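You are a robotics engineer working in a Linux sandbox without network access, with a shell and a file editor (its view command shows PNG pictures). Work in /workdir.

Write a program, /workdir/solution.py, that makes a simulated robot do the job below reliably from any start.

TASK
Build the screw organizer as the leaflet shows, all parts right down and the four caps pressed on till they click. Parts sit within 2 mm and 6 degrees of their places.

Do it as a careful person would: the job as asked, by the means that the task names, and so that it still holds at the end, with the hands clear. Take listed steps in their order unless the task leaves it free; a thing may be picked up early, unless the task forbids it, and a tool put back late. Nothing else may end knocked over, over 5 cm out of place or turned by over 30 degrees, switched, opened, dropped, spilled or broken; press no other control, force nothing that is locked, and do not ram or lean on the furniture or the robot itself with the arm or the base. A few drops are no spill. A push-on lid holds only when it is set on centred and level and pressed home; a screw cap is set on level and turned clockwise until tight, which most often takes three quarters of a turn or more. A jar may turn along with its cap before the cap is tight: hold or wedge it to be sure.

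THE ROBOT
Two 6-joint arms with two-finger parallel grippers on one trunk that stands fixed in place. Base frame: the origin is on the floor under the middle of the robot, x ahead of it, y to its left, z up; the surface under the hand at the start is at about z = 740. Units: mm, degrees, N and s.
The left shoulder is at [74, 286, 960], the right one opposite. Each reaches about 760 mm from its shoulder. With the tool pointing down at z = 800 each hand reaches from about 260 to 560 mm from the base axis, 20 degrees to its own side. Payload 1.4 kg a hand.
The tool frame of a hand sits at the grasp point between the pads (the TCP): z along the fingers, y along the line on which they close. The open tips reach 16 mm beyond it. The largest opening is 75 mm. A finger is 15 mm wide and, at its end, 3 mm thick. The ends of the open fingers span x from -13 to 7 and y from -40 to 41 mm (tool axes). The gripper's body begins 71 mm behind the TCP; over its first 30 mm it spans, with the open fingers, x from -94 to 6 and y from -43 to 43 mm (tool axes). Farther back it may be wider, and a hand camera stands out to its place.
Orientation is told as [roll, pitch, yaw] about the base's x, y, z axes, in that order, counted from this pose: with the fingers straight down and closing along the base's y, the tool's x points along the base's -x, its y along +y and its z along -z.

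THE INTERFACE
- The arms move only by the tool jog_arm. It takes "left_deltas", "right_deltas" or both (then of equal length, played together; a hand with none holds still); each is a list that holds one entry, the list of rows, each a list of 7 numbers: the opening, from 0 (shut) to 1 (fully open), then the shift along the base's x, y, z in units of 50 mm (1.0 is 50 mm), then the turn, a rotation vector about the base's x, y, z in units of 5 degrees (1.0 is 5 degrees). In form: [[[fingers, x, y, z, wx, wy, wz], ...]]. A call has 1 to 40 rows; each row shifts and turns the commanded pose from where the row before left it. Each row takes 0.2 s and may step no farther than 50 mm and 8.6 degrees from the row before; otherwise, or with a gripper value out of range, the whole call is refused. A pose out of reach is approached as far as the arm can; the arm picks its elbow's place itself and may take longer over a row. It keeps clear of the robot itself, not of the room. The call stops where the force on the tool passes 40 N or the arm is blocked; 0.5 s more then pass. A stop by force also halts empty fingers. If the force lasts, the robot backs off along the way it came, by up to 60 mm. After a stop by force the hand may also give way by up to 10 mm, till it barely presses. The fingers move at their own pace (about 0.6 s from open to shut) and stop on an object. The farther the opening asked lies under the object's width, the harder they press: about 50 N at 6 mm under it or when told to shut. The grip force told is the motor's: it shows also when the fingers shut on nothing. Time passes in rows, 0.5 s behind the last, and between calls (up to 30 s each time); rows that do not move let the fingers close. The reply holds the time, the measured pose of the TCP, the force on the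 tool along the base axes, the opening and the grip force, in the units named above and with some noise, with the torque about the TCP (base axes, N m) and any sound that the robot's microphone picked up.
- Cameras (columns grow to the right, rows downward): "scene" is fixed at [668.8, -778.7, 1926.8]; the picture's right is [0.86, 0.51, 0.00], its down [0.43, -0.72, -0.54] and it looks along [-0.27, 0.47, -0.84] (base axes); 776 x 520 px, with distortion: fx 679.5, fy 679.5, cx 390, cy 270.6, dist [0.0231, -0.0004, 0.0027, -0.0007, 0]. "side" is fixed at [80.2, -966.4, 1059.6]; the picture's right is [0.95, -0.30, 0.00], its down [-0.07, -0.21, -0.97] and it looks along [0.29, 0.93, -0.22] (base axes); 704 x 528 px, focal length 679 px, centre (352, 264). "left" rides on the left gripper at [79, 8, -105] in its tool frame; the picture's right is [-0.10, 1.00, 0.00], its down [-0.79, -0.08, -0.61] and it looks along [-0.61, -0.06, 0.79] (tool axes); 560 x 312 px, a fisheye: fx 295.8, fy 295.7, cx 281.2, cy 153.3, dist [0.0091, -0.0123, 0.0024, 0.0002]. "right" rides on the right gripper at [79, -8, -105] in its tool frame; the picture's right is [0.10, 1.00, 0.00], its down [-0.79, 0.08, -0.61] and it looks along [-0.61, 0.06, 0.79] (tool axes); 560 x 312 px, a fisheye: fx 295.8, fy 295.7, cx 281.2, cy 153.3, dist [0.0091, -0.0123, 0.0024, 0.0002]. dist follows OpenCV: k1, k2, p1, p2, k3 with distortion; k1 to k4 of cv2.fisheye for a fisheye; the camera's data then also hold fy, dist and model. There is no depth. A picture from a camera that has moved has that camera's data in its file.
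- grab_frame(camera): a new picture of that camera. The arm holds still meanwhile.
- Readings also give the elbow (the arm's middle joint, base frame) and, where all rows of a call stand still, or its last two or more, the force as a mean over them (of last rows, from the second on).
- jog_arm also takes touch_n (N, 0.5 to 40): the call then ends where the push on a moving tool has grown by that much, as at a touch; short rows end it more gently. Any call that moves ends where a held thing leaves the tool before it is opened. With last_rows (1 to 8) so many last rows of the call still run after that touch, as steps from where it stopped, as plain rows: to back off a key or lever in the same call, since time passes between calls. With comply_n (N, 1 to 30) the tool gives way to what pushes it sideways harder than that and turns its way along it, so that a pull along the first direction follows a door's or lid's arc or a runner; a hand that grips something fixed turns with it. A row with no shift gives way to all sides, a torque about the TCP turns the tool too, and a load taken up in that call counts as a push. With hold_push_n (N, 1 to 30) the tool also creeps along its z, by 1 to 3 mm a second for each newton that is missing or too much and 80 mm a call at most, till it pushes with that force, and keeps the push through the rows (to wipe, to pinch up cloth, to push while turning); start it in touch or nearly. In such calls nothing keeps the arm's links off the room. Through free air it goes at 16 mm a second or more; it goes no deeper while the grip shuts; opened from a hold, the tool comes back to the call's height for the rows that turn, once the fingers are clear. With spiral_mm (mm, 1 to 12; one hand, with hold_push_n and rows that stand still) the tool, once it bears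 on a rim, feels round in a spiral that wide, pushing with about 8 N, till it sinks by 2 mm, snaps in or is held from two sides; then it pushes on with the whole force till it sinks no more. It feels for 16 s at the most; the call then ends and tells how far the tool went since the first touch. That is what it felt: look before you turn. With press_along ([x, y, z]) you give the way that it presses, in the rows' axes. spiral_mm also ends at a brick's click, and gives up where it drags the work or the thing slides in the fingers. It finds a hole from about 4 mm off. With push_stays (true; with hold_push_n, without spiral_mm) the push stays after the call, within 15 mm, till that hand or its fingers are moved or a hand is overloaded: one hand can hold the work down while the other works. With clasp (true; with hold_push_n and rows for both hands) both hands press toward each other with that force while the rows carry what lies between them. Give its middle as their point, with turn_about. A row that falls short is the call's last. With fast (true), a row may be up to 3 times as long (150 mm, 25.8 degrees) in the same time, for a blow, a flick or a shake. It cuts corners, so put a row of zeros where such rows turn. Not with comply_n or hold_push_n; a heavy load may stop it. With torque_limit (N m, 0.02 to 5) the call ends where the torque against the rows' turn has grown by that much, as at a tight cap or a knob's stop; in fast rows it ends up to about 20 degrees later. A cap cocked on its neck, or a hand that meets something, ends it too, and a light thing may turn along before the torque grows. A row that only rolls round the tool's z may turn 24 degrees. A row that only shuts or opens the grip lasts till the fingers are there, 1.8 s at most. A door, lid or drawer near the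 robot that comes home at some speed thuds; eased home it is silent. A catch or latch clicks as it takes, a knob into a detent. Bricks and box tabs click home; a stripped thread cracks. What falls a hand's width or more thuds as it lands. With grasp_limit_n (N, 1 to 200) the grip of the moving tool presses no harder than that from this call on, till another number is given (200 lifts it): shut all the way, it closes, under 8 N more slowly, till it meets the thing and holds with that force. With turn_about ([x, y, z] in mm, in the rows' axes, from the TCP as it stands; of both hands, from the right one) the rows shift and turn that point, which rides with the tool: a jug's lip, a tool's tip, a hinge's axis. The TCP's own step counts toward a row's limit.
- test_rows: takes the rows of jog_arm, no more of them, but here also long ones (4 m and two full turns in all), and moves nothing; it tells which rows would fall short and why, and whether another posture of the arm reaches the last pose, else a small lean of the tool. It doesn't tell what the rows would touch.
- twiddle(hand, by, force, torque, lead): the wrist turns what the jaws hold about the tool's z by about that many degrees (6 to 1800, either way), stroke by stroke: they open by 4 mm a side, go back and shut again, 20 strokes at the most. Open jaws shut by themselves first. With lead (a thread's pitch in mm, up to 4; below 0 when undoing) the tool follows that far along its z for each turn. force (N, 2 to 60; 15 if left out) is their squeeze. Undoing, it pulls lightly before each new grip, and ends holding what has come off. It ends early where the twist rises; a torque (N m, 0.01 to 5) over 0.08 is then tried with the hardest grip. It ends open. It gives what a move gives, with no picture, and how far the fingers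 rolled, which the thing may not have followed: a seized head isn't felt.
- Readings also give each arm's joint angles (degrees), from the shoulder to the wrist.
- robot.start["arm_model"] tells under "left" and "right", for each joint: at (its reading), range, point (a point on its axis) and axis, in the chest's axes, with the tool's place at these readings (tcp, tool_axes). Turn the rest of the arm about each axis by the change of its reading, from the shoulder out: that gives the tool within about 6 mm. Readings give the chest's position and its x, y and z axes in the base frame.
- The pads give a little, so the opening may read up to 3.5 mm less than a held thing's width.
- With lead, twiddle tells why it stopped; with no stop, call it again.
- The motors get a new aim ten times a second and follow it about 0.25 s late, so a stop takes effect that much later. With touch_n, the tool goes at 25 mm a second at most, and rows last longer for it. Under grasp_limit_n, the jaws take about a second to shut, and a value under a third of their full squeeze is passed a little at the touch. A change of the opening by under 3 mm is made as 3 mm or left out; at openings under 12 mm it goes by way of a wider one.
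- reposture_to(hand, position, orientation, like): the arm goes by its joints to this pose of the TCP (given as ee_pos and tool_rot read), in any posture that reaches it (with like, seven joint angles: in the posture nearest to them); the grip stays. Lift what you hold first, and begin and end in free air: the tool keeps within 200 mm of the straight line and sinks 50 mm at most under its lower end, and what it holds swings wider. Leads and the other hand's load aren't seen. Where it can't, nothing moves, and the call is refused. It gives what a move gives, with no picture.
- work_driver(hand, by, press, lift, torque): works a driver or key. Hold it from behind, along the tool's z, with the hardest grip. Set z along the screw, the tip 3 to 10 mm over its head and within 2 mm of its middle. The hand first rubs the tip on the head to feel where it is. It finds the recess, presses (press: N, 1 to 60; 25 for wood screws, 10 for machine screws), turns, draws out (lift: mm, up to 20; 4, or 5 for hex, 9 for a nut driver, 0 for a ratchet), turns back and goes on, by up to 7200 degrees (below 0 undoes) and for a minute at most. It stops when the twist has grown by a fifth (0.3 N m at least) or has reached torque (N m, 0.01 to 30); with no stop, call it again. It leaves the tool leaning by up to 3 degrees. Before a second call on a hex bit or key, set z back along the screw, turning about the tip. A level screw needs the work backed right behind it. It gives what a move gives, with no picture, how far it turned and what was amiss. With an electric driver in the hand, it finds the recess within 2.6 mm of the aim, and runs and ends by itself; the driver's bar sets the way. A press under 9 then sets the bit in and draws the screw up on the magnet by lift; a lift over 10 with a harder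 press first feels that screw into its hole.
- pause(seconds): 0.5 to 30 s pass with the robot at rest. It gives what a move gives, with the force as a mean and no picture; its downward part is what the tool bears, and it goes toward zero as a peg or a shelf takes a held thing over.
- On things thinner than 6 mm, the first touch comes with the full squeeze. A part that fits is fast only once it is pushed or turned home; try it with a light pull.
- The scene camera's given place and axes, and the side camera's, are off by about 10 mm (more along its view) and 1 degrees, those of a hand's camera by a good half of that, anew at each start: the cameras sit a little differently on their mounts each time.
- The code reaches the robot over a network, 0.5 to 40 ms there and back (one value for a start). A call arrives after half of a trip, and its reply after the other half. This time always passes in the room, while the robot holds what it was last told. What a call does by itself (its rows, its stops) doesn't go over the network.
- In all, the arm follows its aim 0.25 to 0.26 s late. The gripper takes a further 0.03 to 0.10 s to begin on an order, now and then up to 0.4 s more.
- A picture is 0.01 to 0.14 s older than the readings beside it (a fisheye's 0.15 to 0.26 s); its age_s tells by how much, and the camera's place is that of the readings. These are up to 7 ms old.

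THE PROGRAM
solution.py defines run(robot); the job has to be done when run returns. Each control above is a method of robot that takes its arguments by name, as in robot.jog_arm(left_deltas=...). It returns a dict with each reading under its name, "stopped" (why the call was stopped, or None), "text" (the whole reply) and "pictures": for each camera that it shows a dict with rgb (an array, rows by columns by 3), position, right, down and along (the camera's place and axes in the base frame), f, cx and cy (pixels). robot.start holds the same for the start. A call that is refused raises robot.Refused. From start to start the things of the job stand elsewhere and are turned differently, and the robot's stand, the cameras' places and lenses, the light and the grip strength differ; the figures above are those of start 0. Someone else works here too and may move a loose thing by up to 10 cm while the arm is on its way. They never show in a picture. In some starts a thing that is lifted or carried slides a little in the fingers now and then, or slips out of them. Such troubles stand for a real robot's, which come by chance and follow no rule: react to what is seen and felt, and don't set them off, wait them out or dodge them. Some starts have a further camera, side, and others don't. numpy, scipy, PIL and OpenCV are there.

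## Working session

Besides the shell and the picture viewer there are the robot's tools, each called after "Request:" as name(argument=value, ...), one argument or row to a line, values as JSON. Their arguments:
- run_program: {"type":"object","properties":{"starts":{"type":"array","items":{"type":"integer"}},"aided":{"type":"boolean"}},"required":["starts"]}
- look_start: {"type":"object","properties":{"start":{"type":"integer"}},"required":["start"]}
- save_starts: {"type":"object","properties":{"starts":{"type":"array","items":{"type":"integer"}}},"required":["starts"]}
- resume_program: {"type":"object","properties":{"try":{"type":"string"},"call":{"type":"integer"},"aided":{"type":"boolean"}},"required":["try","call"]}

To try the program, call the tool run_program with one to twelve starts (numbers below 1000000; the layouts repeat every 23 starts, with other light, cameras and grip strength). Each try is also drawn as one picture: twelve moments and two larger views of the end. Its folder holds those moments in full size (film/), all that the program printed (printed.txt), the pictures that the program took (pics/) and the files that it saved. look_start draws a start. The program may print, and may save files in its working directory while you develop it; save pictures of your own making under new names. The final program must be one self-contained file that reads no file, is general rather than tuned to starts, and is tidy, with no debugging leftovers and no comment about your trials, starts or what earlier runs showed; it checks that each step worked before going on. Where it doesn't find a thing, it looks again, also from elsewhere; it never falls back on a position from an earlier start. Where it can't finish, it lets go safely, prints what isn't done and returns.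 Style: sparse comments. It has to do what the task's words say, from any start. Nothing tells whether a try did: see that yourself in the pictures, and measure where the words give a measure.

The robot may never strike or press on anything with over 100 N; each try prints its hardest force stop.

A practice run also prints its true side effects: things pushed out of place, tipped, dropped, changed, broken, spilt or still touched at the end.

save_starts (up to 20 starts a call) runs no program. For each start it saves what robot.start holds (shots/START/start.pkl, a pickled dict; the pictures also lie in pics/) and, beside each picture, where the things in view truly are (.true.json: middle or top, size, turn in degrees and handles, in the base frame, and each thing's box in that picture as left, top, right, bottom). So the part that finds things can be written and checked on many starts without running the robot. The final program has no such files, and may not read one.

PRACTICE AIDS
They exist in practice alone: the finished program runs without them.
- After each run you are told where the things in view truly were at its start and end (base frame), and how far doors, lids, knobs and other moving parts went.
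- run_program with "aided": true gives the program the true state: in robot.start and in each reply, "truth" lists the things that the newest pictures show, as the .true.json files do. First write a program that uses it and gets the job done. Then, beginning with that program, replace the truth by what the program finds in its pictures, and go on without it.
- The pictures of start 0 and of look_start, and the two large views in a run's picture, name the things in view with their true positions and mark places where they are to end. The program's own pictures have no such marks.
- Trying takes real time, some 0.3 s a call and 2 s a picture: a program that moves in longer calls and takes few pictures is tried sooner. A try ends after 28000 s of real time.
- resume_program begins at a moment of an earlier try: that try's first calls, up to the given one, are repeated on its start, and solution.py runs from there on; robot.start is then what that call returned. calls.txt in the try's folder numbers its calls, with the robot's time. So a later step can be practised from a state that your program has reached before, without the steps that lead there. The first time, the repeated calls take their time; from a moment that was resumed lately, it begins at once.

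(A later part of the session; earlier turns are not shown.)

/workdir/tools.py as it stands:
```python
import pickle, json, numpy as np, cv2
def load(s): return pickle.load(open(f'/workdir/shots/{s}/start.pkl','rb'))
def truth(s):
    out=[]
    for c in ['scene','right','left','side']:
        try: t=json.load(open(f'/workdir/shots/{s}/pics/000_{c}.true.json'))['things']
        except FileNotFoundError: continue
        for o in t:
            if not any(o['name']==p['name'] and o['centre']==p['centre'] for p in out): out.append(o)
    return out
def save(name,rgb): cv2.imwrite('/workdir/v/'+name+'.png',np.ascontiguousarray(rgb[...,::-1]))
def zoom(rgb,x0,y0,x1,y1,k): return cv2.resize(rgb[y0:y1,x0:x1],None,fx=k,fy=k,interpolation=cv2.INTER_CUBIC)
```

```bash
cd /workdir; ls runs/004_start0 runs/004_start0/pics | head -60; head -c 7000 runs/004_start0/printed.txt; cat runs/004_start0/calls.txt | head
```

```text
runs/004_start0:
calls.txt
film
film.png
log.pkl
pics
printed.txt
solution.py

runs/004_start0/pics:
000_left.json
000_left.png
000_right.json
000_right.png
000_scene.json
000_scene.png
000_side.json
000_side.png
003_left.json
003_left.png
005_left.json
005_left.png
008_left.json
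008_left.png
010_left.json
010_left.png
012_left.json
012_left.png
015_left.json
015_left.png
017_left.json
017_left.png
019_left.json
019_left.png
031_left.json
031_left.png
033_right.json
033_right.png
035_right.json
035_right.png
038_right.json
038_right.png
040_right.json
040_right.png
043_right.json
043_right.png
045_right.json
045_right.png
046_scene.json
046_scene.png
047_side.json
047_side.png
/workdir/runs/004_start0 ['.link', 'solution.py', 'printed.txt', 'pics']
['stopped', 'text', 'time_s', 'left_ee_pos', 'left_tool_rot', 'left_ft_force', 'left_ft_torque', 'left_opening', 'left_gripper_force', 'left_joint angles', 'left_elbow', 'right_ee_pos', 'right_tool_rot', 'right_ft_force', 'right_ft_torque', 'right_opening', 'right_gripper_force', 'right_joint angles', 'right_elbow', 'chest position', 'chest axes', 'truth', 'pictures', 'arm_model']
['Refused', '__class__', '__delattr__', '__dict__', '__dir__', '__doc__', '__eq__', '__firstlineno__', '__format__', '__ge__', '__getattr__', '__getattribute__', '__getstate__', '__gt__', '__hash__', '__init__', '__init_subclass__', '__le__', '__lt__', '__module__', '__ne__', '__new__', '__reduce__', '__reduce_ex__', '__repr__', '__setattr__', '__sizeof__', '__static_attributes__', '__str__', '__subclasshook__', '__weakref__', '_answer', '_n', 'start']
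cmd right [ 300. -400.  960.] [0, 0, 0]
jog_arm 2.34s 1.9 None [] [267.7, 47.4, 967.1] [0.6, -0.4, -0.8] [-0.4, 0.4, 0.2]
time_s: 1.9
left_ee_pos: [267.7, 47.4, 967.1]
left_tool_rot: [0.6, -0.4, -0.8]
left_ft_force: [-0.4, 0.4, 0.2]
left_ft_torque: [-0.04, 0.0, 0.03]
left_opening: 75.0
left_gripper_force: 0.0
left_joint angles: [45.5, 18.9, 0.0, 85.4, 75.9, 90.7, 44.6]
left_elbow: [134.0, 225.1, 1210.0]
right_ee_pos: [299.2, -395.8, 959.7]
right_tool_rot: [0.6, 0.7, -1.8]
right_ft_force: [1.3, -0.3, 0.4]
right_ft_torque: [0.05, 0.02, -0.07]
right_opening: 75.0
right_gripper_force: 0.1
right_joint angles: [-19.2, 6.9, 0.0, 102.0, 71.9, 89.6, -17.3]
right_elbow: [108.9, -317.1, 1221.9]
right joints allow a turn about the tool's z of: [140.0, -100.0]
chest position: [-0.1, -0.1, 960.0]
chest axes: [[1.0, 0.0, 0.0], [0.0, 1.0, 0.0], [0.0, 0.0, 1.0]]
['stopped', 'text', 'time_s', 'left_ee_pos', 'left_tool_rot', 'left_ft_force', 'left_ft_torque', 'left_opening', 'left_gripper_force', 'left_joint angles', 'left_elbow', 'right_ee_pos', 'right_tool_rot', 'right_ft_force', 'right_ft_torque', 'right_opening', 'right_gripper_force', 'right_joint angles', 'right_elbow', "right joints allow a turn about the tool's z of", 'chest position', 'chest axes', 'truth', 'pictures']
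cmd left [400.   0. 900.] [0, 0, 0]
jog_arm 1.98s 3.7 None [] [401.9, -3.4, 905.1] [-0.6, -1.8, 0.4] [-6.7, 5.4, -2.3]
grab_frame 1.59s None None ['left'] None None None
cmd left [400.   0. 900.] [0, 0, 0]
jog_arm 0.83s 4.4 None [] [405.0, -5.7, 912.3] [-1.3, -2.8, 0.2] [1.0, -1.4, 1.4]
grab_frame 1.34s None None ['left'] None None None
cmd left [400. -30. 830.] [0, 0, 0]
jog_arm 1.23s 5.5 None [] [401.7, -26.1, 842.6] [0.2, -0.7, -0.8] [0.6, 0.1, 2.6]
grab_frame 1.95s None None ['left'] None None None
cmd left [350. -30. 800.] [0, 0, 0]
jog_arm 1.26s 6.5 None [] [345.9, -19.4, 793.5] [2.6, 1.9, -1.0] [4.9, -5.3, -0.7]
grab_frame 1.46s None None ['left'] None None None
cmd left [400. -60. 860.] [0, 0, -70]
jog_arm 2.27s 8.4 None [] [388.9, -49.6, 845.9] [0.6, -1.0, -48.7] [-2.7, 2.6, 0.3]
grab_frame 2.03s None None ['left'] None None None
cmd left [330. 150. 850.] [0, 0, 0]
jog_arm 3.30s 10.8 None [] [323.0, 157.2, 829.7] [-0.3, -1.4, 17.5] [3.1, -0.2, -0.9]
grab_frame 2.38s None None ['left'] None None None
cmd left [330. 190. 870.] [0, 0, -60]
jog_arm 3.53s 12.9 None [] [317.9, 200.2, 848.4] [0.5, 0.0, -37.9] [3.1, -0.5, -1.5]
grab_frame 1.46s None None ['left'] None None None
cmd left [420. 130. 870.] [0, 0, -90]
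jog_arm 1.50s 14.4 None [] [406.8, 140.7, 855.0] [1.4, -0.9, -69.0] [-5.1, 3.3, 0.0]
grab_frame 1.76s None None ['left'] None None None
taken
cmd left [421. 130. 870.] [0, 0, -90]
jog_arm 0.88s 15.1 None [] [405.7, 141.9, 855.8] [0.9, -0.5, -69.8] [-6.5, 4.0, -0.6]
cmd left [422. 130. 870.] [0, 0, -90]
jog_arm 0.88s 15.8 None [] [407.4, 141.4, 856.1] [1.0, -0.5, -69.9] [-6.6, 4.0, -1.4]
cmd left [423. 130. 870.] [0, 0, -90]
jog_arm 1.57s 16.5 None [] [408.1, 141.6, 856.5] [1.0, -0.5, -69.9] [-6.4, 3.9, -1.0]
cmd left [424. 130. 870.] [0, 0, -90]
jog_arm 0.74s 17.2 None [] [408.1, 141.6, 856.5] [1.0, -0.5, -70.0] [-5.7, 3.1, -1.3]
cmd left [423. 130. 870.] [0, 0, -90]
jog_arm 0.77s 18.0 None [] [408.2, 141.6, 856.6] [1.0, -0.5, -70.0] [-7.0, 1.6, -0.5]
cmd left [422. 130. 870.] [0, 0, -90]
jog_arm 0.84s 18.7 None [] [408.0, 141.3, 856.6] [1.0, -0.5, -70.0] [-4.5, 3.2, -0.1]
cmd left [421. 130. 870.] [0, 0, -90]
jog_arm 0.80s 19.4 None [] [407.8, 140.8, 856.6] [1.0, -0.5, -70.1] [-2.9, 2.0, 0.1]
cmd left [420. 130. 870.] [0, 0, -90]
jog_arm 0.76s 20.1 None [] [407.8, 140.8, 856.6] [1.0, -0.5, -70.1] [-3.1, 1.5, -0.1]
cmd left [300. 300. 960.] [0, 0, 0]
jog_arm 3.02s 23.0 None [] [293.5, 313.7, 942.4] [0.5, -1.6, 17.9] [3.8, 0.1, 0.9]
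grab_frame 2.05s None None ['left'] None None None
cmd right [ 400. -150.  900.] [0, 0, 0]
jog_arm 3.04s 25.6 None [] [291.7, 312.4, 941.8] [0.3, -1.1, 18.8] [4.9, 0.7, 0.9]
grab_frame 1.50s None None ['right'] None None None
cmd right [ 400. -220.  830.] [0, 0, 0]
jog_arm 1.68s 26.9 None [] [291.6, 312.4, 941.7] [0.3, -1.1, 18.8] [4.8, 0.5, 1.8]
grab_frame 1.32s None None ['right'] None None None
cmd right [ 400. -260.  860.] [0, 0, 90]
jog_arm 3.24s 29.9 None [] [291.3, 312.4, 941.6] [0.3, -1.1, 18.8] [3.6, 0.1, 0.4]
grab_frame 2.56s None None ['right'] None None None
cmd right [ 400. -400.  870.] [0, 0, 0]
jog_arm 3.24s 32.8 None [] [290.8, 312.4, 941.6] [0.3, -1.0, 18.8] [3.5, -0.1, 1.3]
grab_frame 1.43s None None ['right'] None None None
cmd right [ 400. -400.  860.] [0, 0, -90]
jog_arm 3.08s 35.7 None [] [290.6, 312.4, 941.5] [0.3, -1.0, 18.8] [3.2, 1.5, 0.3]
grab_frame 2.40s None None ['right'] None None None
cmd right [ 250. -550.  960.] [0, 0, 0]
jog_arm 3.59s 38.7 None [] [290.3, 312.3, 941.4] [0.3, -1.0, 18.8] [3.9, -0.4, 0.8]
grab_frame 1.86s None None ['right'] None None None
grab_frame 1.27s None None ['scene'] None None None
grab_frame 0.81s None None ['side'] None None None
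test_rows 0.25s None None [] None None None
right hand would fall short: row 1 (row 1: joint 4 at its end (1 is at the shoulder); short by 152.0 mm and 0.0 degrees; no clear posture reaches the last pose from here)
1 1.9 s jog_arm
2 3.7 s jog_arm
3 3.7 s grab_frame
4 4.4 s jog_arm
5 4.4 s grab_frame
6 5.5 s jog_arm
7 5.6 s grab_frame
8 6.5 s jog_arm
9 6.5 s grab_frame
10 8.4 s jog_arm
```

```bash
cd /workdir; python3 -c "
from tools import *
import glob
f=sorted(glob.glob('runs/004_start0/pics/0*_left.png'))[1:]+sorted(glob.glob('runs/004_start0/pics/0*_right.png'))[1:]
ims=[cv2.imread(x)[...,::-1].copy() for x in f]
for i,x in zip(ims,f): cv2.putText(i,x[-13:-4],(5,15),0,.5,(255,255,0),1)
save('a',np.vstack([np.hstack(ims[i:i+3]) for i in range(0,15,3)]))
"
```

```text
(no output)
```

View /workdir/v/a.png

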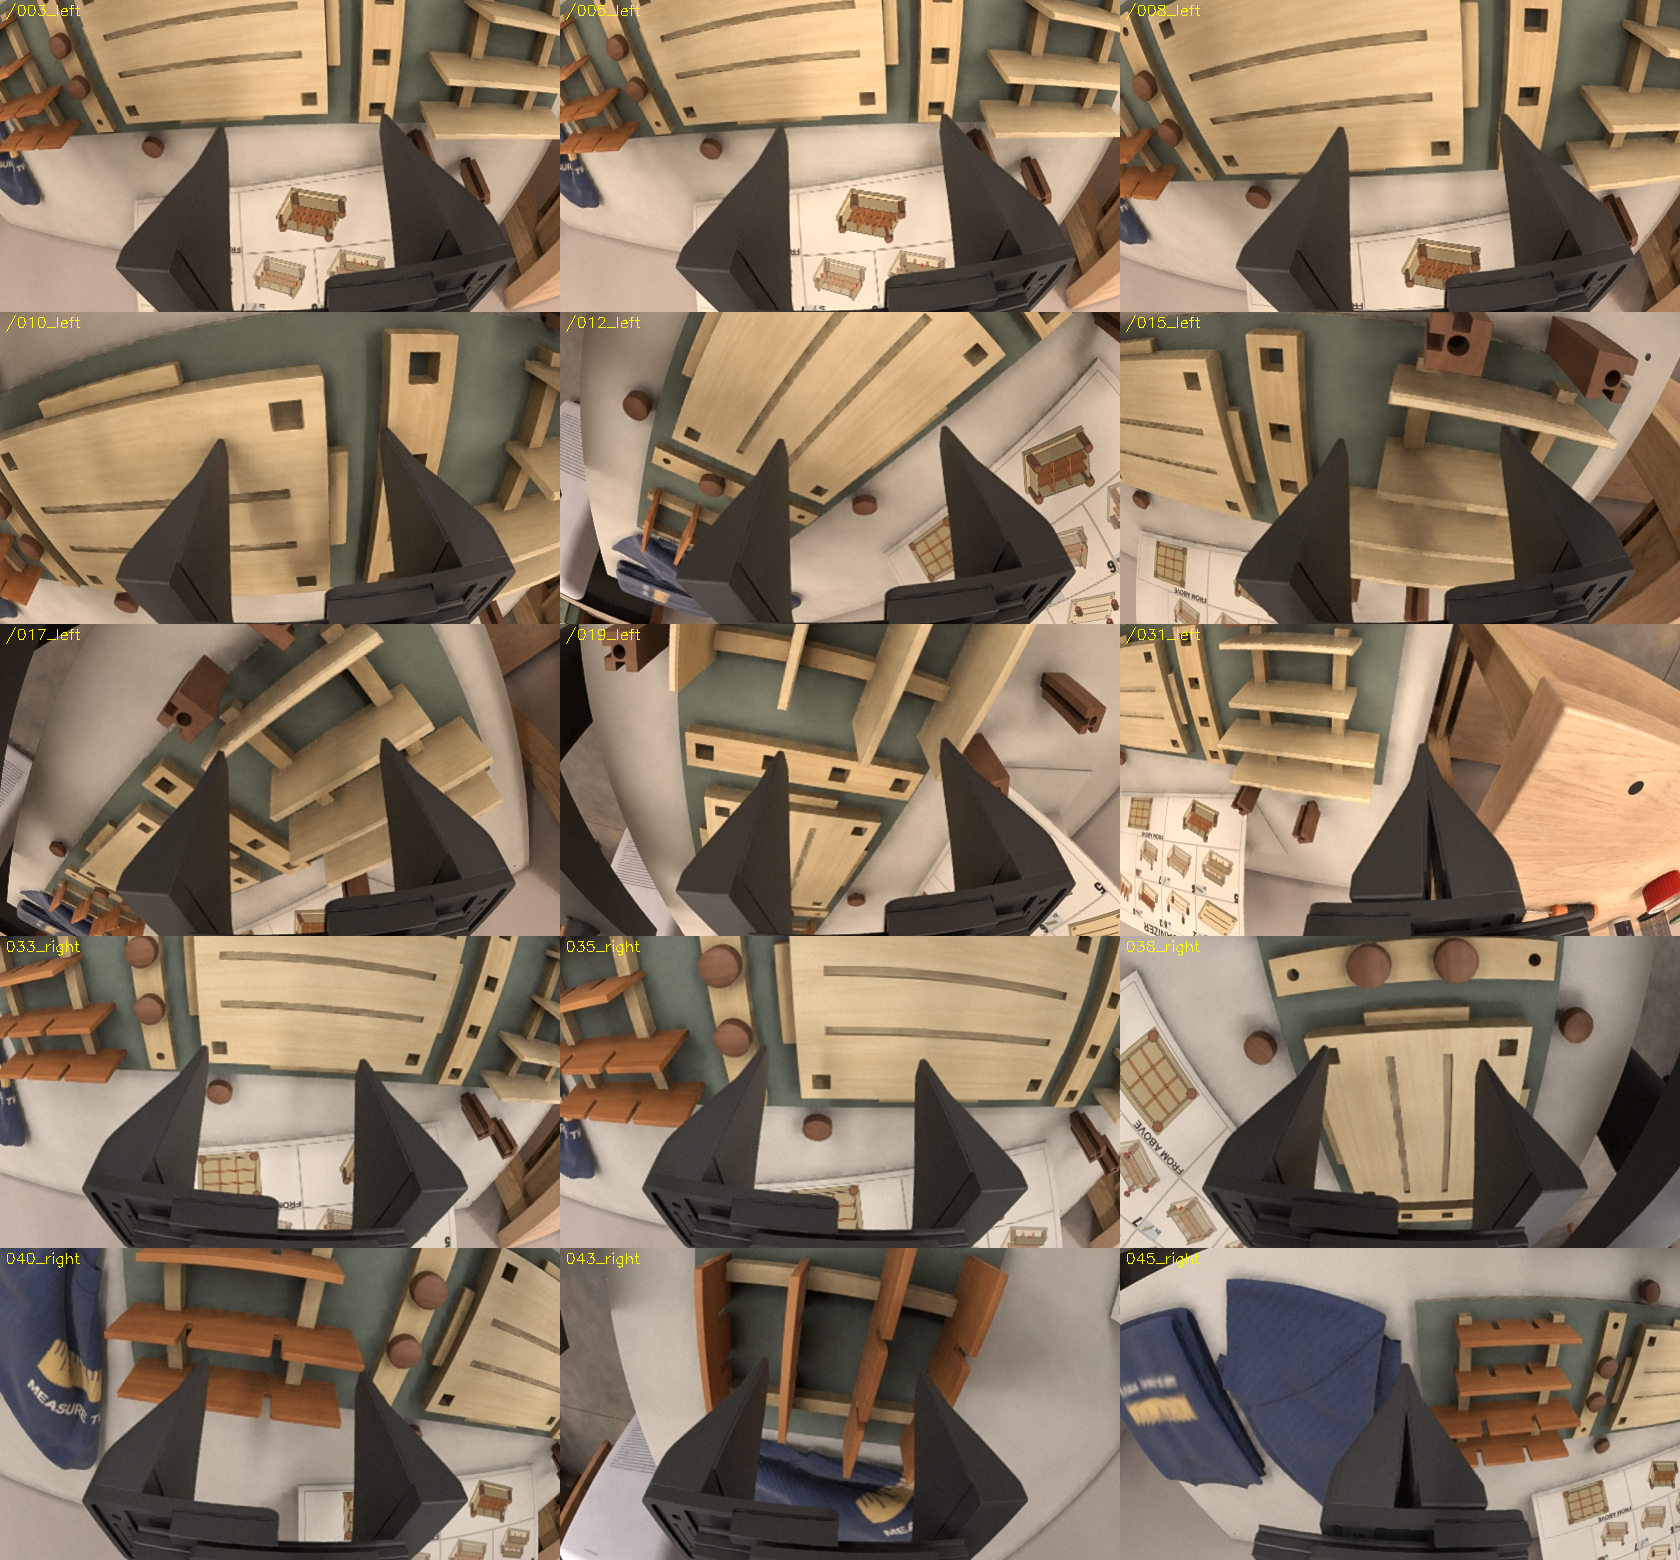

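```bash
cd /workdir; cat > solution.py <<'E'
import numpy as np, pickle, time, os
from scipy.spatial.transform import Rotation as Rot
R0=np.diag([-1.,1,-1])
def rot(rpy): return Rot.from_euler('xyz',rpy,degrees=True).as_matrix()@R0
log=[]
def run(robot):
    print(time.time())
    h='left'
    cmd=[np.array(robot.start[h+'_ee_pos']),rot(robot.start[h+'_tool_rot'])]
    def rep(tag,r):
        p=np.array(r[h+'_ee_pos']);w=Rot.from_matrix(rot(r[h+'_tool_rot'])@cmd[1].T).as_rotvec(degrees=True)
        print('%-14s t=%5.1f'%(tag,r['time_s']),'err',np.round(p-cmd[0],1),np.round(w,1),'pos',p,'F',r[h+'_ft_force'],r['stopped'])
    def step(d,n=1,hold=0,w=(0,0,0),**k):
        d=np.array(d,float);w=np.array(w,float)
        rows=[[1,*(d/n/50),*(w/n/5)]]*n+[[1,0,0,0,0,0,0]]*hold
        cmd[0]=cmd[0]+d;cmd[1]=Rot.from_rotvec(w,degrees=True).as_matrix()@cmd[1]
        r=robot.jog_arm(left_deltas=[[[float(v) for v in r] for r in rows]],**k)
        rep(f'{d} n{n} h{hold}',r); return r
    step([0,0,0])
    step(np.array([400,250,920])-cmd[0],8)
    for i in range(4): step([0,0,0])
    for i in range(2): rep('pause',robot.pause(seconds=1))
    step([0,0,-40],2)
    for i in range(3): rep('pause',robot.pause(seconds=.5))
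    step([0,0,0])
    step([0,0,40],2,5)
    for i in range(2): step([0,0,0])
    for ax in range(3):
        for s in [2]*4+[-2]*4: step(np.eye(3)[ax]*s)
    step([0,0,-20],10); step([0,0,0]);step([0,0,20],10); step([0,0,0])
    step([0,-20,0],10); step([0,0,0]);step([0,20,0],10); step([0,0,0])
    for s in [1]*3+[-1]*3: step([0,0,0],w=[0,0,s])
    for s in [1]*3+[-1]*3: step([0,0,0],w=[0,s,0])
    print(time.time())
E
```

```text
(no output)
```

Request:
run_program(
  starts=[9,14,32],
)

```text
start 9: the program ran to its end; ended at 57 s after 60 calls; force stops 0; side effects: none; picture: runs/005_start9/film.png
truly, at the start (base frame, mm): corner post middle [251.0, 198.0, 775.0], turned -111.0 degrees; corner post middle [234.0, 365.0, 775.0], turned 8.0 degrees; corner post middle [534.0, 234.0, 775.0], turned 155.0 degrees; corner post middle [540.0, 295.0, 775.0], turned 12.0 degrees; long wall middle [482.0, 340.0, 778.0], turned -90.0 degrees; long wall middle [424.0, 340.0, 778.0], turned -90.0 degrees; short wall middle [366.0, 340.0, 778.0], turned -90.0 degrees; short wall middle [308.0, 340.0, 778.0], turned -90.0 degrees; long divider middle [424.0, -280.0, 777.0], turned -90.0 degrees; cross divider middle [308.0, -280.0, 775.0], turned -90.0 degrees; long divider middle [482.0, -280.0, 777.0], turned -90.0 degrees; cross divider middle [366.0, -280.0, 775.0], turned -90.0 degrees; post cap middle [264.0, -231.0, 751.0], turned -41.0 degrees; post cap middle [366.0, -138.0, 762.0], turned -90.0 degrees; post cap middle [424.0, -138.0, 762.0], turned -90.0 degrees; post cap middle [543.0, -141.0, 751.0], turned 42.0 degrees
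truly, at the end (base frame, mm): corner post middle [251.0, 198.0, 775.0], turned -111.0 degrees; corner post middle [234.0, 365.0, 775.0], turned 8.0 degrees; corner post middle [534.0, 234.0, 775.0], turned 155.0 degrees; corner post middle [540.0, 295.0, 775.0], turned 12.0 degrees; long wall middle [482.0, 340.0, 778.0], turned -90.0 degrees; long wall middle [424.0, 340.0, 778.0], turned -90.0 degrees; short wall middle [366.0, 340.0, 778.0], turned -90.0 degrees; short wall middle [308.0, 340.0, 778.0], turned -90.0 degrees; long divider middle [424.0, -280.0, 777.0], turned -90.0 degrees; cross divider middle [308.0, -280.0, 775.0], turned -90.0 degrees; long divider middle [482.0, -280.0, 777.0], turned -90.0 degrees; cross divider middle [366.0, -280.0, 775.0], turned -90.0 degrees; post cap middle [264.0, -231.0, 751.0], turned -41.0 degrees; post cap middle [366.0, -138.0, 762.0], turned -90.0 degrees; post cap middle [424.0, -138.0, 762.0], turned -90.0 degrees; post cap middle [543.0, -141.0, 751.0], turned 42.0 degrees
2.6, 0.2, -0.2] None
[-0. -0. -2.] n1 h0 t= 33.9 err [-2.1  2.8 -4.4] [ 0.3  1.3 -0.2] pos [397.9 252.8 917.6] F [3.3, 0.3, -0.3] None
[-0. -0. -2.] n1 h0 t= 34.6 err [-1.7  2.7 -2.5] [ 0.3  1.3 -0.2] pos [398.3 252.7 917.5] F [3.8, -0.8, -0.1] None
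[  0.   0. -20.] n10 h0 t= 37.1 err [0.8 2.6 3.8] [ 0.2  0.1 -0.2] pos [400.8 252.6 903.8] F [3.1, 0.4, 2.3] None
[0. 0. 0.] n1 h0 t= 37.9 err [0.6 2.3 3.2] [ 0.2  0.1 -0.2] pos [400.6 252.3 903.2] F [3.3, -0.2, 1.4] None
[ 0.  0. 20.] n10 h0 t= 40.4 err [ -3.3   2.5 -10.1] [ 0.3  1.3 -0.2] pos [396.7 252.5 909.9] F [-1.8, 0.7, -2.5] None
[0. 0. 0.] n1 h0 t= 41.1 err [ -3.4   2.5 -10. ] [ 0.3  1.3 -0.2] pos [396.6 252.5 910. ] F [-1.5, 0.5, -3.1] None
[  0. -20.   0.] n10 h0 t= 43.7 err [-2.4  4.6 -5.2] [ 0.3  0.6 -0.2] pos [397.6 234.6 914.8] F [-3.4, 1.8, -2.5] None
[0. 0. 0.] n1 h0 t= 44.4 err [-2.4  4.1 -5.1] [ 0.3  0.6 -0.1] pos [397.6 234.1 914.9] F [-2.6, 1.3, -1.8] None
[ 0. 20.  0.] n10 h0 t= 46.9 err [ 0.1 -3.2 -5. ] [0.2 0.5 0.2] pos [400.1 246.8 915. ] F [0.5, -1.5, -1.2] None
[0. 0. 0.] n1 h0 t= 47.7 err [ 0.1 -3.  -4.9] [0.2 0.5 0.1] pos [400.1 247.  915.1] F [1.6, -1.5, 0.0] None
[0. 0. 0.] n1 h0 t= 48.4 err [ 0.1 -3.  -4.9] [ 0.3  0.5 -0.8] pos [400.1 247.  915.1] F [2.0, -0.2, 0.7] None
[0. 0. 0.] n1 h0 t= 49.1 err [ 0.1 -3.2 -4.9] [ 0.3  0.5 -1.5] pos [400.1 246.8 915.1] F [1.2, -1.5, -0.5] None
[0. 0. 0.] n1 h0 t= 49.9 err [ 0.3 -2.7 -4.8] [ 0.3  0.5 -1.4] pos [400.3 247.3 915.2] F [2.1, -1.5, -0.5] None
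[0. 0. 0.] n1 h0 t= 50.6 err [ 0.3 -2.8 -4.8] [ 0.3  0.5 -0.3] pos [400.3 247.2 915.2] F [1.5, -2.1, -0.7] None
[0. 0. 0.] n1 h0 t= 51.3 err [ 0.3 -2.7 -4.9] [0.3 0.5 0.5] pos [400.3 247.3 915.1] F [0.8, -1.1, -0.2] None
[0. 0. 0.] n1 h0 t= 52.0 err [ 0.3 -2.1 -4.8] [0.3 0.5 0.7] pos [400.3 247.9 915.2] F [1.4, 0.0, -0.5] None
[0. 0. 0.] n1 h0 t= 52.8 err [-1.8 -1.4 -3.4] [0.3 0.1 0.3] pos [398.2 248.6 916.6] F [-4.1, -0.1, -2.4] None
[0. 0. 0.] n1 h0 t= 53.5 err [-1.5 -1.4  0.5] [ 0.3 -0.8  0.3] pos [398.5 248.6 920.5] F [-5.3, -0.1, -1.5] None
[0. 0. 0.] n1 h0 t= 54.4 err [-1.6 -1.3  1.5] [ 0.4 -0.7  0.1] pos [398.4 248.7 921.5] F [-6.2, 0.2, -1.2] None
[0. 0. 0.] n1 h0 t= 55.2 err [-1.1 -1.3  1.4] [0.4 0.1 0.1] pos [398.9 248.7 921.4] F [0.3, -0.8, 0.6] None
[0. 0. 0.] n1 h0 t= 55.9 err [-1.1 -1.1 -0.8] [0.4 1.  0.1] pos [398.9 248.9 919.2] F [4.8, -0.8, 1.2] None
[0. 0. 0.] n1 h0 t= 56.6 err [-3.1 -1.  -6.7] [0.4 2.  0.1] pos [396.9 249.  913.3] F [7.0, -1.4, 1.6] None
1798274765.2473142

start 14: the program ran to its end; ended at 55 s after 60 calls; force stops 0; side effects: none; picture: runs/005_start14/film.png
truly, at the start (base frame, mm): corner post middle [247.0, 411.0, 775.0], turned 112.0 degrees; corner post middle [231.0, 304.0, 775.0], turned -176.0 degrees; corner post middle [531.0, 244.0, 775.0], turned 52.0 degrees; corner post middle [544.0, 314.0, 775.0], turned 49.0 degrees; long wall middle [482.0, 340.0, 778.0], turned -90.0 degrees; long wall middle [424.0, 340.0, 778.0], turned -90.0 degrees; short wall middle [366.0, 340.0, 778.0], turned -90.0 degrees; short wall middle [308.0, 340.0, 778.0], turned -90.0 degrees; long divider middle [424.0, -280.0, 777.0], turned -90.0 degrees; cross divider middle [308.0, -280.0, 775.0], turned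 -90.0 degrees; long divider middle [482.0, -280.0, 777.0], turned -90.0 degrees; cross divider middle [366.0, -280.0, 775.0], turned -90.0 degrees; post cap middle [227.0, -178.0, 751.0], turned -72.0 degrees; post cap middle [366.0, -138.0, 762.0], turned -90.0 degrees; post cap middle [424.0, -138.0, 762.0], turned -90.0 degrees; post cap middle [482.0, -138.0, 762.0], turned -90.0 degrees
truly, at the end (base frame, mm): corner post middle [247.0, 411.0, 775.0], turned 112.0 degrees; corner post middle [231.0, 304.0, 775.0], turned -176.0 degrees; corner post middle [531.0, 244.0, 775.0], turned 52.0 degrees; corner post middle [544.0, 314.0, 775.0], turned 49.0 degrees; long wall middle [482.0, 340.0, 778.0], turned -90.0 degrees; long wall middle [424.0, 340.0, 778.0], turned -90.0 degrees; short wall middle [366.0, 340.0, 778.0], turned -90.0 degrees; short wall middle [308.0, 340.0, 778.0], turned -90.0 degrees; long divider middle [424.0, -280.0, 777.0], turned -90.0 degrees; cross divider middle [308.0, -280.0, 775.0], turned -90.0 degrees; long divider middle [482.0, -280.0, 777.0], turned -90.0 degrees; cross divider middle [366.0, -280.0, 775.0], turned -90.0 degrees; post cap middle [227.0, -178.0, 751.0], turned -72.0 degrees; post cap middle [366.0, -138.0, 762.0], turned -90.0 degrees; post cap middle [424.0, -138.0, 762.0], turned -90.0 degrees; post cap middle [482.0, -138.0, 762.0], turned -90.0 degrees
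 917.2] F [1.1, 0.5, -1.3] None
[-0. -0. -2.] n1 h0 t= 33.2 err [-1.2  3.3 -4.8] [ 0.1  1.3 -0. ] pos [398.8 253.3 917.2] F [4.1, -0.2, 0.0] None
[-0. -0. -2.] n1 h0 t= 33.9 err [-1.   3.2 -2.9] [ 0.1  1.2 -0. ] pos [399.  253.2 917.1] F [3.6, 0.0, -0.1] None
[  0.   0. -20.] n10 h0 t= 36.4 err [1.2 2.5 2.6] [ 0.   0.1 -0. ] pos [401.2 252.5 902.6] F [3.6, 0.6, 1.4] None
[0. 0. 0.] n1 h0 t= 37.1 err [1.4 2.4 2.5] [0. 0. 0.] pos [401.4 252.4 902.5] F [3.2, 0.9, 2.1] None
[ 0.  0. 20.] n10 h0 t= 39.6 err [-2.3  2.8 -9.4] [ 0.1  1.2 -0. ] pos [397.7 252.8 910.6] F [-1.4, 0.8, -2.1] None
[0. 0. 0.] n1 h0 t= 40.4 err [-2.6  2.8 -9.2] [ 0.1  1.3 -0. ] pos [397.4 252.8 910.8] F [-2.1, 0.1, -3.1] None
[  0. -20.   0.] n10 h0 t= 42.9 err [-2.6  4.  -6.8] [ 0.1  0.8 -0.3] pos [397.4 234.  913.2] F [-2.4, 2.3, -2.7] None
[0. 0. 0.] n1 h0 t= 43.6 err [-2.6  3.7 -6.6] [ 0.1  0.8 -0.3] pos [397.4 233.7 913.4] F [-2.9, 1.4, -2.8] None
[ 0. 20.  0.] n10 h0 t= 46.1 err [-0.5 -3.6 -6.5] [0.1 0.7 0.3] pos [399.5 246.4 913.5] F [1.0, -1.1, -0.6] None
[0. 0. 0.] n1 h0 t= 46.8 err [-0.5 -3.5 -6.5] [0.1 0.7 0.2] pos [399.5 246.5 913.5] F [1.0, -0.6, -1.1] None
[0. 0. 0.] n1 h0 t= 47.5 err [-0.5 -3.1 -6.4] [ 0.1  0.7 -0.7] pos [399.5 246.9 913.6] F [1.1, -1.7, 0.1] None
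[0. 0. 0.] n1 h0 t= 48.2 err [-0.2 -2.2 -6.5] [ 0.1  0.7 -1.4] pos [399.8 247.8 913.5] F [1.2, -0.3, -0.8] None
[0. 0. 0.] n1 h0 t= 49.0 err [ 0.  -2.2 -6.4] [ 0.1  0.7 -1.5] pos [400.  247.8 913.6] F [2.6, -0.8, 0.2] None
[0. 0. 0.] n1 h0 t= 49.7 err [ 0.  -2.  -6.4] [ 0.1  0.7 -0.3] pos [400.  248.  913.6] F [2.6, -1.1, -1.6] None
[0. 0. 0.] n1 h0 t= 50.4 err [ 0.  -2.  -6.4] [0.1 0.7 0.6] pos [400.  248.  913.6] F [1.3, -0.7, -1.6] None
[0. 0. 0.] n1 h0 t= 51.1 err [-0.1 -1.6 -6.3] [0.1 0.7 0.8] pos [399.9 248.4 913.7] F [0.1, -0.9, -0.6] None
[0. 0. 0.] n1 h0 t= 51.8 err [-2.4 -1.  -4.9] [0.1 0.3 0.7] pos [397.6 249.  915.1] F [-3.9, -0.9, -3.1] None
[0. 0. 0.] n1 h0 t= 52.5 err [-2.4 -1.  -1.9] [ 0.1 -0.5  0.5] pos [397.6 249.  918.1] F [-5.0, 0.0, -1.6] None
[0. 0. 0.] n1 h0 t= 53.3 err [-1.3 -1.   2.6] [ 0.2 -1.2  0.4] pos [398.7 249.  922.6] F [-8.2, -0.5, -2.6] None
[0. 0. 0.] n1 h0 t= 54.0 err [-0.8 -1.1  1.5] [ 0.2 -0.   0.3] pos [399.2 248.9 921.5] F [1.6, -1.2, 0.5] None
[0. 0. 0.] n1 h0 t= 54.7 err [ 0.  -1.2  0.2] [0.2 0.7 0.3] pos [400.  248.8 920.2] F [4.5, -1.6, 2.1] None
[0. 0. 0.] n1 h0 t= 55.4 err [-1.1 -0.8 -4.3] [0.2 1.8 0.3] pos [398.9 249.2 915.7] F [7.0, -0.7, 1.1] None
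1798274763.683346

start 32: the program ran to its end; ended at 57 s after 60 calls; force stops 0; side effects: none; picture: runs/005_start32/film.png
truly, at the start (base frame, mm): corner post middle [251.0, 198.0, 775.0], turned -111.0 degrees; corner post middle [234.0, 365.0, 775.0], turned 8.0 degrees; corner post middle [534.0, 234.0, 775.0], turned 155.0 degrees; corner post middle [540.0, 295.0, 775.0], turned 12.0 degrees; long wall middle [482.0, 340.0, 778.0], turned -90.0 degrees; long wall middle [424.0, 340.0, 778.0], turned -90.0 degrees; short wall middle [366.0, 340.0, 778.0], turned -90.0 degrees; short wall middle [308.0, 340.0, 778.0], turned -90.0 degrees; long divider middle [424.0, -280.0, 777.0], turned -90.0 degrees; cross divider middle [308.0, -280.0, 775.0], turned -90.0 degrees; long divider middle [482.0, -280.0, 777.0], turned -90.0 degrees; cross divider middle [366.0, -280.0, 775.0], turned -90.0 degrees; post cap middle [264.0, -231.0, 751.0], turned -41.0 degrees; post cap middle [366.0, -138.0, 762.0], turned -90.0 degrees; post cap middle [424.0, -138.0, 762.0], turned -90.0 degrees; post cap middle [543.0, -141.0, 751.0], turned 42.0 degrees
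truly, at the end (base frame, mm): corner post middle [251.0, 198.0, 775.0], turned -111.0 degrees; corner post middle [234.0, 365.0, 775.0], turned 8.0 degrees; corner post middle [534.0, 234.0, 775.0], turned 155.0 degrees; corner post middle [540.0, 295.0, 775.0], turned 12.0 degrees; long wall middle [482.0, 340.0, 778.0], turned -90.0 degrees; long wall middle [424.0, 340.0, 778.0], turned -90.0 degrees; short wall middle [366.0, 340.0, 778.0], turned -90.0 degrees; short wall middle [308.0, 340.0, 778.0], turned -90.0 degrees; long divider middle [424.0, -280.0, 777.0], turned -90.0 degrees; cross divider middle [308.0, -280.0, 775.0], turned -90.0 degrees; long divider middle [482.0, -280.0, 777.0], turned -90.0 degrees; cross divider middle [366.0, -280.0, 775.0], turned -90.0 degrees; post cap middle [264.0, -231.0, 751.0], turned -41.0 degrees; post cap middle [366.0, -138.0, 762.0], turned -90.0 degrees; post cap middle [424.0, -138.0, 762.0], turned -90.0 degrees; post cap middle [543.0, -141.0, 751.0], turned 42.0 degrees
, 0.6, -1.6] None
[-0. -0. -2.] n1 h0 t= 34.2 err [-1.3  3.  -4.5] [ 0.3  1.3 -0.1] pos [398.7 253.  917.5] F [2.4, 0.1, -0.1] None
[-0. -0. -2.] n1 h0 t= 34.9 err [-1.   2.9 -2.6] [ 0.3  1.2 -0.1] pos [399.  252.9 917.4] F [4.7, 0.1, 1.2] None
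[  0.   0. -20.] n10 h0 t= 37.4 err [1.2 2.5 3.5] [ 0.2  0.1 -0.1] pos [401.2 252.5 903.5] F [4.2, 0.2, 1.5] None
[0. 0. 0.] n1 h0 t= 38.2 err [1.6 2.5 3.3] [ 0.2 -0.  -0.1] pos [401.6 252.5 903.3] F [3.7, 0.7, 1.9] None
[ 0.  0. 20.] n10 h0 t= 40.7 err [ -3.    3.  -10.6] [ 0.3  1.3 -0.1] pos [397.  253.  909.4] F [-1.2, 1.5, -3.5] None
[0. 0. 0.] n1 h0 t= 41.5 err [ -3.2   3.  -10.4] [ 0.4  1.4 -0.1] pos [396.8 253.  909.6] F [-0.6, 0.9, -2.1] None
[  0. -20.   0.] n10 h0 t= 44.0 err [-2.1  4.5 -5.4] [ 0.3  0.6 -0.2] pos [397.9 234.5 914.6] F [-3.1, 2.1, -1.8] None
[0. 0. 0.] n1 h0 t= 44.7 err [-2.   4.3 -5.3] [ 0.3  0.6 -0.1] pos [398.  234.3 914.7] F [-3.1, 0.8, -1.9] None
[ 0. 20.  0.] n10 h0 t= 47.2 err [ 0.4 -3.  -5.4] [0.3 0.5 0.2] pos [400.4 247.  914.6] F [0.4, -1.0, -0.5] None
[0. 0. 0.] n1 h0 t= 48.0 err [ 0.5 -2.7 -5.4] [0.3 0.5 0.1] pos [400.5 247.3 914.6] F [1.4, -2.2, -1.2] None
[0. 0. 0.] n1 h0 t= 48.7 err [ 0.6 -1.7 -5.3] [ 0.2  0.5 -0.6] pos [400.6 248.3 914.7] F [2.0, -1.1, -0.5] None
[0. 0. 0.] n1 h0 t= 49.5 err [ 0.6 -1.8 -5.2] [ 0.2  0.5 -1.3] pos [400.6 248.2 914.8] F [2.7, -1.5, 0.3] None
[0. 0. 0.] n1 h0 t= 50.2 err [ 0.7 -1.7 -5.2] [ 0.2  0.5 -1.4] pos [400.7 248.3 914.8] F [3.1, -1.5, -0.5] None
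[0. 0. 0.] n1 h0 t= 50.9 err [ 0.7 -1.8 -5.2] [ 0.2  0.5 -0.3] pos [400.7 248.2 914.8] F [2.9, -1.6, -0.1] None
[0. 0. 0.] n1 h0 t= 51.7 err [ 0.7 -1.6 -5.2] [0.2 0.5 0.4] pos [400.7 248.4 914.8] F [1.9, -0.5, -0.7] None
[0. 0. 0.] n1 h0 t= 52.4 err [ 0.7 -1.1 -5.1] [0.2 0.5 0.8] pos [400.7 248.9 914.9] F [2.2, -0.4, -0.8] None
[0. 0. 0.] n1 h0 t= 53.1 err [-1.1 -0.7 -3.9] [0.3 0.1 0.5] pos [398.9 249.3 916.1] F [-3.8, 1.3, -2.3] None
[0. 0. 0.] n1 h0 t= 54.0 err [-0.1 -0.5  2.6] [ 0.3 -0.9  0.3] pos [399.9 249.5 922.6] F [-6.3, 0.3, -0.8] None
[0. 0. 0.] n1 h0 t= 54.7 err [-1.9 -0.3  1.5] [ 0.4 -1.1  0.2] pos [398.1 249.7 921.5] F [-5.7, -0.2, -2.1] None
[0. 0. 0.] n1 h0 t= 55.5 err [-0.8 -0.2  1.3] [ 0.4 -0.1  0.2] pos [399.2 249.8 921.3] F [-1.6, -0.7, -0.5] None
[0. 0. 0.] n1 h0 t= 56.2 err [ 0.  -0.3  1.4] [0.4 0.7 0.2] pos [400.  249.7 921.4] F [4.0, -0.6, 1.7] None
[0. 0. 0.] n1 h0 t= 56.9 err [-0.6 -0.1 -3.3] [0.4 1.6 0.2] pos [399.4 249.9 916.7] F [6.9, -0.7, 1.7] None
1798274766.4421632
```

```bash
cd /workdir; ls runs; cat runs/*_start9/printed.txt; for s in 14 32; do head -1 runs/*_start$s/printed.txt; tail -1 runs/*_start$s/printed.txt; done
```

```text
003_start6
004_start0
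005_start14
005_start32
005_start9
1798274687.7950318
[0. 0. 0.] n1 h0 t=  0.8 err [0.  0.2 0. ] [0. 0. 0.] pos [310.2 128.4 990.5] F [0.0, -0.3, -1.2] None
[ 89.8 121.8 -70.5] n8 h0 t=  2.9 err [-9.2 -1.   1.2] [0.4 1.2 0.9] pos [390.8 249.  921.2] F [-6.0, 0.6, -1.9] None
[0. 0. 0.] n1 h0 t=  3.6 err [-8.1 -0.4  1.3] [0.3 0.9 0.3] pos [391.9 249.6 921.3] F [-5.6, 0.4, -1.4] None
[0. 0. 0.] n1 h0 t=  4.3 err [-8.  -0.4  1.3] [0.3 0.9 0.3] pos [392.  249.6 921.3] F [-6.4, 0.3, -1.5] None
[0. 0. 0.] n1 h0 t=  5.1 err [-7.9 -0.4  1.4] [0.3 0.9 0.3] pos [392.1 249.6 921.4] F [-5.5, 0.4, -2.0] None
[0. 0. 0.] n1 h0 t=  5.8 err [-7.8 -0.4  1.4] [0.3 0.8 0.3] pos [392.2 249.6 921.4] F [-5.0, 0.4, -2.2] None
pause          t=  7.3 err [-7.6 -0.4  1.5] [0.3 0.8 0.3] pos [392.4 249.6 921.5] F [-5.3, 0.3, -0.9] None
pause          t=  8.9 err [-7.  -0.1  1.6] [0.3 0.8 0.3] pos [393.  249.9 921.6] F [-5.1, 0.1, 0.0] None
[  0.   0. -40.] n2 h0 t=  9.8 err [-3.  -0.6  9.2] [0.2 0.3 0.3] pos [397.  249.4 889.2] F [-0.1, 0.0, 1.9] None
pause          t= 10.8 err [ 1.4 -1.4  8.1] [ 0.1 -0.8  0.3] pos [401.4 248.6 888.1] F [1.1, -0.5, 1.6] None
pause          t= 11.9 err [ 1.3 -1.4  8. ] [ 0.1 -0.7  0.3] pos [401.3 248.6 888. ] F [0.6, -0.5, 1.1] None
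pause          t= 12.9 err [ 1.3 -1.3  7.9] [ 0.1 -0.7  0.3] pos [401.3 248.7 887.9] F [0.0, -0.4, 2.8] None
[0. 0. 0.] n1 h0 t= 13.6 err [ 1.2 -1.3  7.9] [ 0.1 -0.7  0.3] pos [401.2 248.7 887.9] F [0.9, -0.7, 2.7] None
[ 0.  0. 40.] n2 h5 t= 15.6 err [ -3.5  -0.3 -10.2] [0.4 1.4 0.3] pos [396.5 249.7 909.8] F [-0.1, 0.2, -2.5] None
[0. 0. 0.] n1 h0 t= 16.3 err [ -3.5  -0.3 -10.1] [0.4 1.4 0.3] pos [396.5 249.7 909.9] F [-1.5, -0.3, -2.6] None
[0. 0. 0.] n1 h0 t= 17.0 err [ -3.4  -0.3 -10. ] [0.4 1.4 0.3] pos [396.6 249.7 910. ] F [-0.8, -0.4, -1.9] None
[2. 0. 0.] n1 h0 t= 17.8 err [-3.4 -1.1 -8.2] [0.3 1.  0.3] pos [398.6 248.9 911.8] F [-1.9, -0.3, -2.5] None
[2. 0. 0.] n1 h0 t= 18.5 err [-2.7 -1.  -5.2] [0.3 0.5 0.3] pos [401.3 249.  914.8] F [-2.8, -0.8, -2.2] None
[2. 0. 0.] n1 h0 t= 19.2 err [-3.5 -1.3 -4.1] [0.2 0.4 0.3] pos [402.5 248.7 915.9] F [-4.4, 0.0, -1.7] None
[2. 0. 0.] n1 h0 t= 20.0 err [-2.6 -1.5 -1.2] [ 0.2 -0.2  0.2] pos [405.4 248.5 918.8] F [-5.8, 0.1, -1.8] None
[-2. -0. -0.] n1 h0 t= 20.7 err [-0.8 -1.5 -1.1] [ 0.2 -0.2  0.2] pos [405.2 248.5 918.9] F [-2.7, -0.3, -1.1] None
[-2. -0. -0.] n1 h0 t= 21.4 err [ 1.2 -1.6 -1.1] [ 0.2 -0.2  0.2] pos [405.2 248.4 918.9] F [0.2, -0.4, -0.1] None
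[-2. -0. -0.] n1 h0 t= 22.2 err [ 3.2 -1.4 -1.2] [ 0.2 -0.2  0.2] pos [405.2 248.6 918.8] F [4.6, -1.1, 1.1] None
[-2. -0. -0.] n1 h0 t= 22.9 err [ 3.5 -1.2 -2.3] [0.2 0.1 0.2] pos [403.5 248.8 917.7] F [5.5, -0.8, 1.5] None
[0. 2. 0.] n1 h0 t= 23.6 err [ 2.1 -2.9 -3.2] [0.2 0.3 0.3] pos [402.1 249.1 916.8] F [5.9, -1.6, 0.9] None
[0. 2. 0.] n1 h0 t= 24.4 err [ 2.1 -4.  -3.5] [0.2 0.4 0.1] pos [402.1 250.  916.5] F [5.4, -2.2, 1.3] None
[0. 2. 0.] n1 h0 t= 25.1 err [ 2.1 -3.7 -3.8] [0.3 0.5 0.1] pos [402.1 252.3 916.2] F [5.2, -1.6, 0.7] None
[0. 2. 0.] n1 h0 t= 25.8 err [ 2.2 -3.5 -3.8] [0.3 0.5 0.2] pos [402.2 254.5 916.2] F [5.5, -0.8, 1.0] None
[-0. -2. -0.] n1 h0 t= 26.6 err [ 2.1 -1.5 -3.8] [0.3 0.5 0.1] pos [402.1 254.5 916.2] F [3.9, -0.8, 0.9] None
[-0. -2. -0.] n1 h0 t= 27.3 err [ 1.9 -0.1 -3.8] [0.3 0.5 0. ] pos [401.9 253.9 916.2] F [5.9, -0.7, 0.5] None
[-0. -2. -0.] n1 h0 t= 28.0 err [ 2.   1.2 -3.9] [ 0.3  0.5 -0.1] pos [402.  253.2 916.1] F [3.5, -0.3, 0.5] None
[-0. -2. -0.] n1 h0 t= 28.7 err [ 1.9  3.  -3.9] [ 0.3  0.5 -0.1] pos [401.9 253.  916.1] F [4.5, 0.7, -0.2] None
[0. 0. 2.] n1 h0 t= 29.5 err [ 1.7  2.8 -5.8] [ 0.3  0.5 -0.1] pos [401.7 252.8 916.2] F [2.7, 0.3, -1.4] None
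[0. 0. 2.] n1 h0 t= 30.2 err [ 0.7  2.7 -7.5] [ 0.3  0.7 -0.1] pos [400.7 252.7 916.5] F [1.2, 0.8, -1.3] None
[0. 0. 2.] n1 h0 t= 30.9 err [-0.4  2.6 -9.2] [ 0.3  1.  -0.1] pos [399.6 252.6 916.8] F [0.4, 0.8, -2.8] None
[0. 0. 2.] n1 h0 t= 31.7 err [ -2.2   2.9 -10.4] [ 0.4  1.4 -0.1] pos [397.8 252.9 917.6] F [-1.5, 0.9, -2.4] None
[-0. -0. -2.] n1 h0 t= 32.4 err [-2.4  2.9 -8.3] [ 0.4  1.4 -0.1] pos [397.6 252.9 917.7] F [1.3, 0.9, -1.8] None
[-0. -0. -2.] n1 h0 t= 33.1 err [-2.2  2.9 -6.3] [ 0.4  1.4 -0.1] pos [397.8 252.9 917.7] F [2.6, 0.2, -0.2] None
[-0. -0. -2.] n1 h0 t= 33.9 err [-2.1  2.8 -4.4] [ 0.3  1.3 -0.2] pos [397.9 252.8 917.6] F [3.3, 0.3, -0.3] None
[-0. -0. -2.] n1 h0 t= 34.6 err [-1.7  2.7 -2.5] [ 0.3  1.3 -0.2] pos [398.3 252.7 917.5] F [3.8, -0.8, -0.1] None
[  0.   0. -20.] n10 h0 t= 37.1 err [0.8 2.6 3.8] [ 0.2  0.1 -0.2] pos [400.8 252.6 903.8] F [3.1, 0.4, 2.3] None
[0. 0. 0.] n1 h0 t= 37.9 err [0.6 2.3 3.2] [ 0.2  0.1 -0.2] pos [400.6 252.3 903.2] F [3.3, -0.2, 1.4] None
[ 0.  0. 20.] n10 h0 t= 40.4 err [ -3.3   2.5 -10.1] [ 0.3  1.3 -0.2] pos [396.7 252.5 909.9] F [-1.8, 0.7, -2.5] None
[0. 0. 0.] n1 h0 t= 41.1 err [ -3.4   2.5 -10. ] [ 0.3  1.3 -0.2] pos [396.6 252.5 910. ] F [-1.5, 0.5, -3.1] None
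[  0. -20.   0.] n10 h0 t= 43.7 err [-2.4  4.6 -5.2] [ 0.3  0.6 -0.2] pos [397.6 234.6 914.8] F [-3.4, 1.8, -2.5] None
[0. 0. 0.] n1 h0 t= 44.4 err [-2.4  4.1 -5.1] [ 0.3  0.6 -0.1] pos [397.6 234.1 914.9] F [-2.6, 1.3, -1.8] None
[ 0. 20.  0.] n10 h0 t= 46.9 err [ 0.1 -3.2 -5. ] [0.2 0.5 0.2] pos [400.1 246.8 915. ] F [0.5, -1.5, -1.2] None
[0. 0. 0.] n1 h0 t= 47.7 err [ 0.1 -3.  -4.9] [0.2 0.5 0.1] pos [400.1 247.  915.1] F [1.6, -1.5, 0.0] None
[0. 0. 0.] n1 h0 t= 48.4 err [ 0.1 -3.  -4.9] [ 0.3  0.5 -0.8] pos [400.1 247.  915.1] F [2.0, -0.2, 0.7] None
[0. 0. 0.] n1 h0 t= 49.1 err [ 0.1 -3.2 -4.9] [ 0.3  0.5 -1.5] pos [400.1 246.8 915.1] F [1.2, -1.5, -0.5] None
[0. 0. 0.] n1 h0 t= 49.9 err [ 0.3 -2.7 -4.8] [ 0.3  0.5 -1.4] pos [400.3 247.3 915.2] F [2.1, -1.5, -0.5] None
[0. 0. 0.] n1 h0 t= 50.6 err [ 0.3 -2.8 -4.8] [ 0.3  0.5 -0.3] pos [400.3 247.2 915.2] F [1.5, -2.1, -0.7] None
[0. 0. 0.] n1 h0 t= 51.3 err [ 0.3 -2.7 -4.9] [0.3 0.5 0.5] pos [400.3 247.3 915.1] F [0.8, -1.1, -0.2] None
[0. 0. 0.] n1 h0 t= 52.0 err [ 0.3 -2.1 -4.8] [0.3 0.5 0.7] pos [400.3 247.9 915.2] F [1.4, 0.0, -0.5] None
[0. 0. 0.] n1 h0 t= 52.8 err [-1.8 -1.4 -3.4] [0.3 0.1 0.3] pos [398.2 248.6 916.6] F [-4.1, -0.1, -2.4] None
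[0. 0. 0.] n1 h0 t= 53.5 err [-1.5 -1.4  0.5] [ 0.3 -0.8  0.3] pos [398.5 248.6 920.5] F [-5.3, -0.1, -1.5] None
[0. 0. 0.] n1 h0 t= 54.4 err [-1.6 -1.3  1.5] [ 0.4 -0.7  0.1] pos [398.4 248.7 921.5] F [-6.2, 0.2, -1.2] None
[0. 0. 0.] n1 h0 t= 55.2 err [-1.1 -1.3  1.4] [0.4 0.1 0.1] pos [398.9 248.7 921.4] F [0.3, -0.8, 0.6] None
[0. 0. 0.] n1 h0 t= 55.9 err [-1.1 -1.1 -0.8] [0.4 1.  0.1] pos [398.9 248.9 919.2] F [4.8, -0.8, 1.2] None
[0. 0. 0.] n1 h0 t= 56.6 err [-3.1 -1.  -6.7] [0.4 2.  0.1] pos [396.9 249.  913.3] F [7.0, -1.4, 1.6] None
1798274765.2473142
1798274687.9107926
1798274763.683346
1798274688.3272164
1798274766.4421632
```

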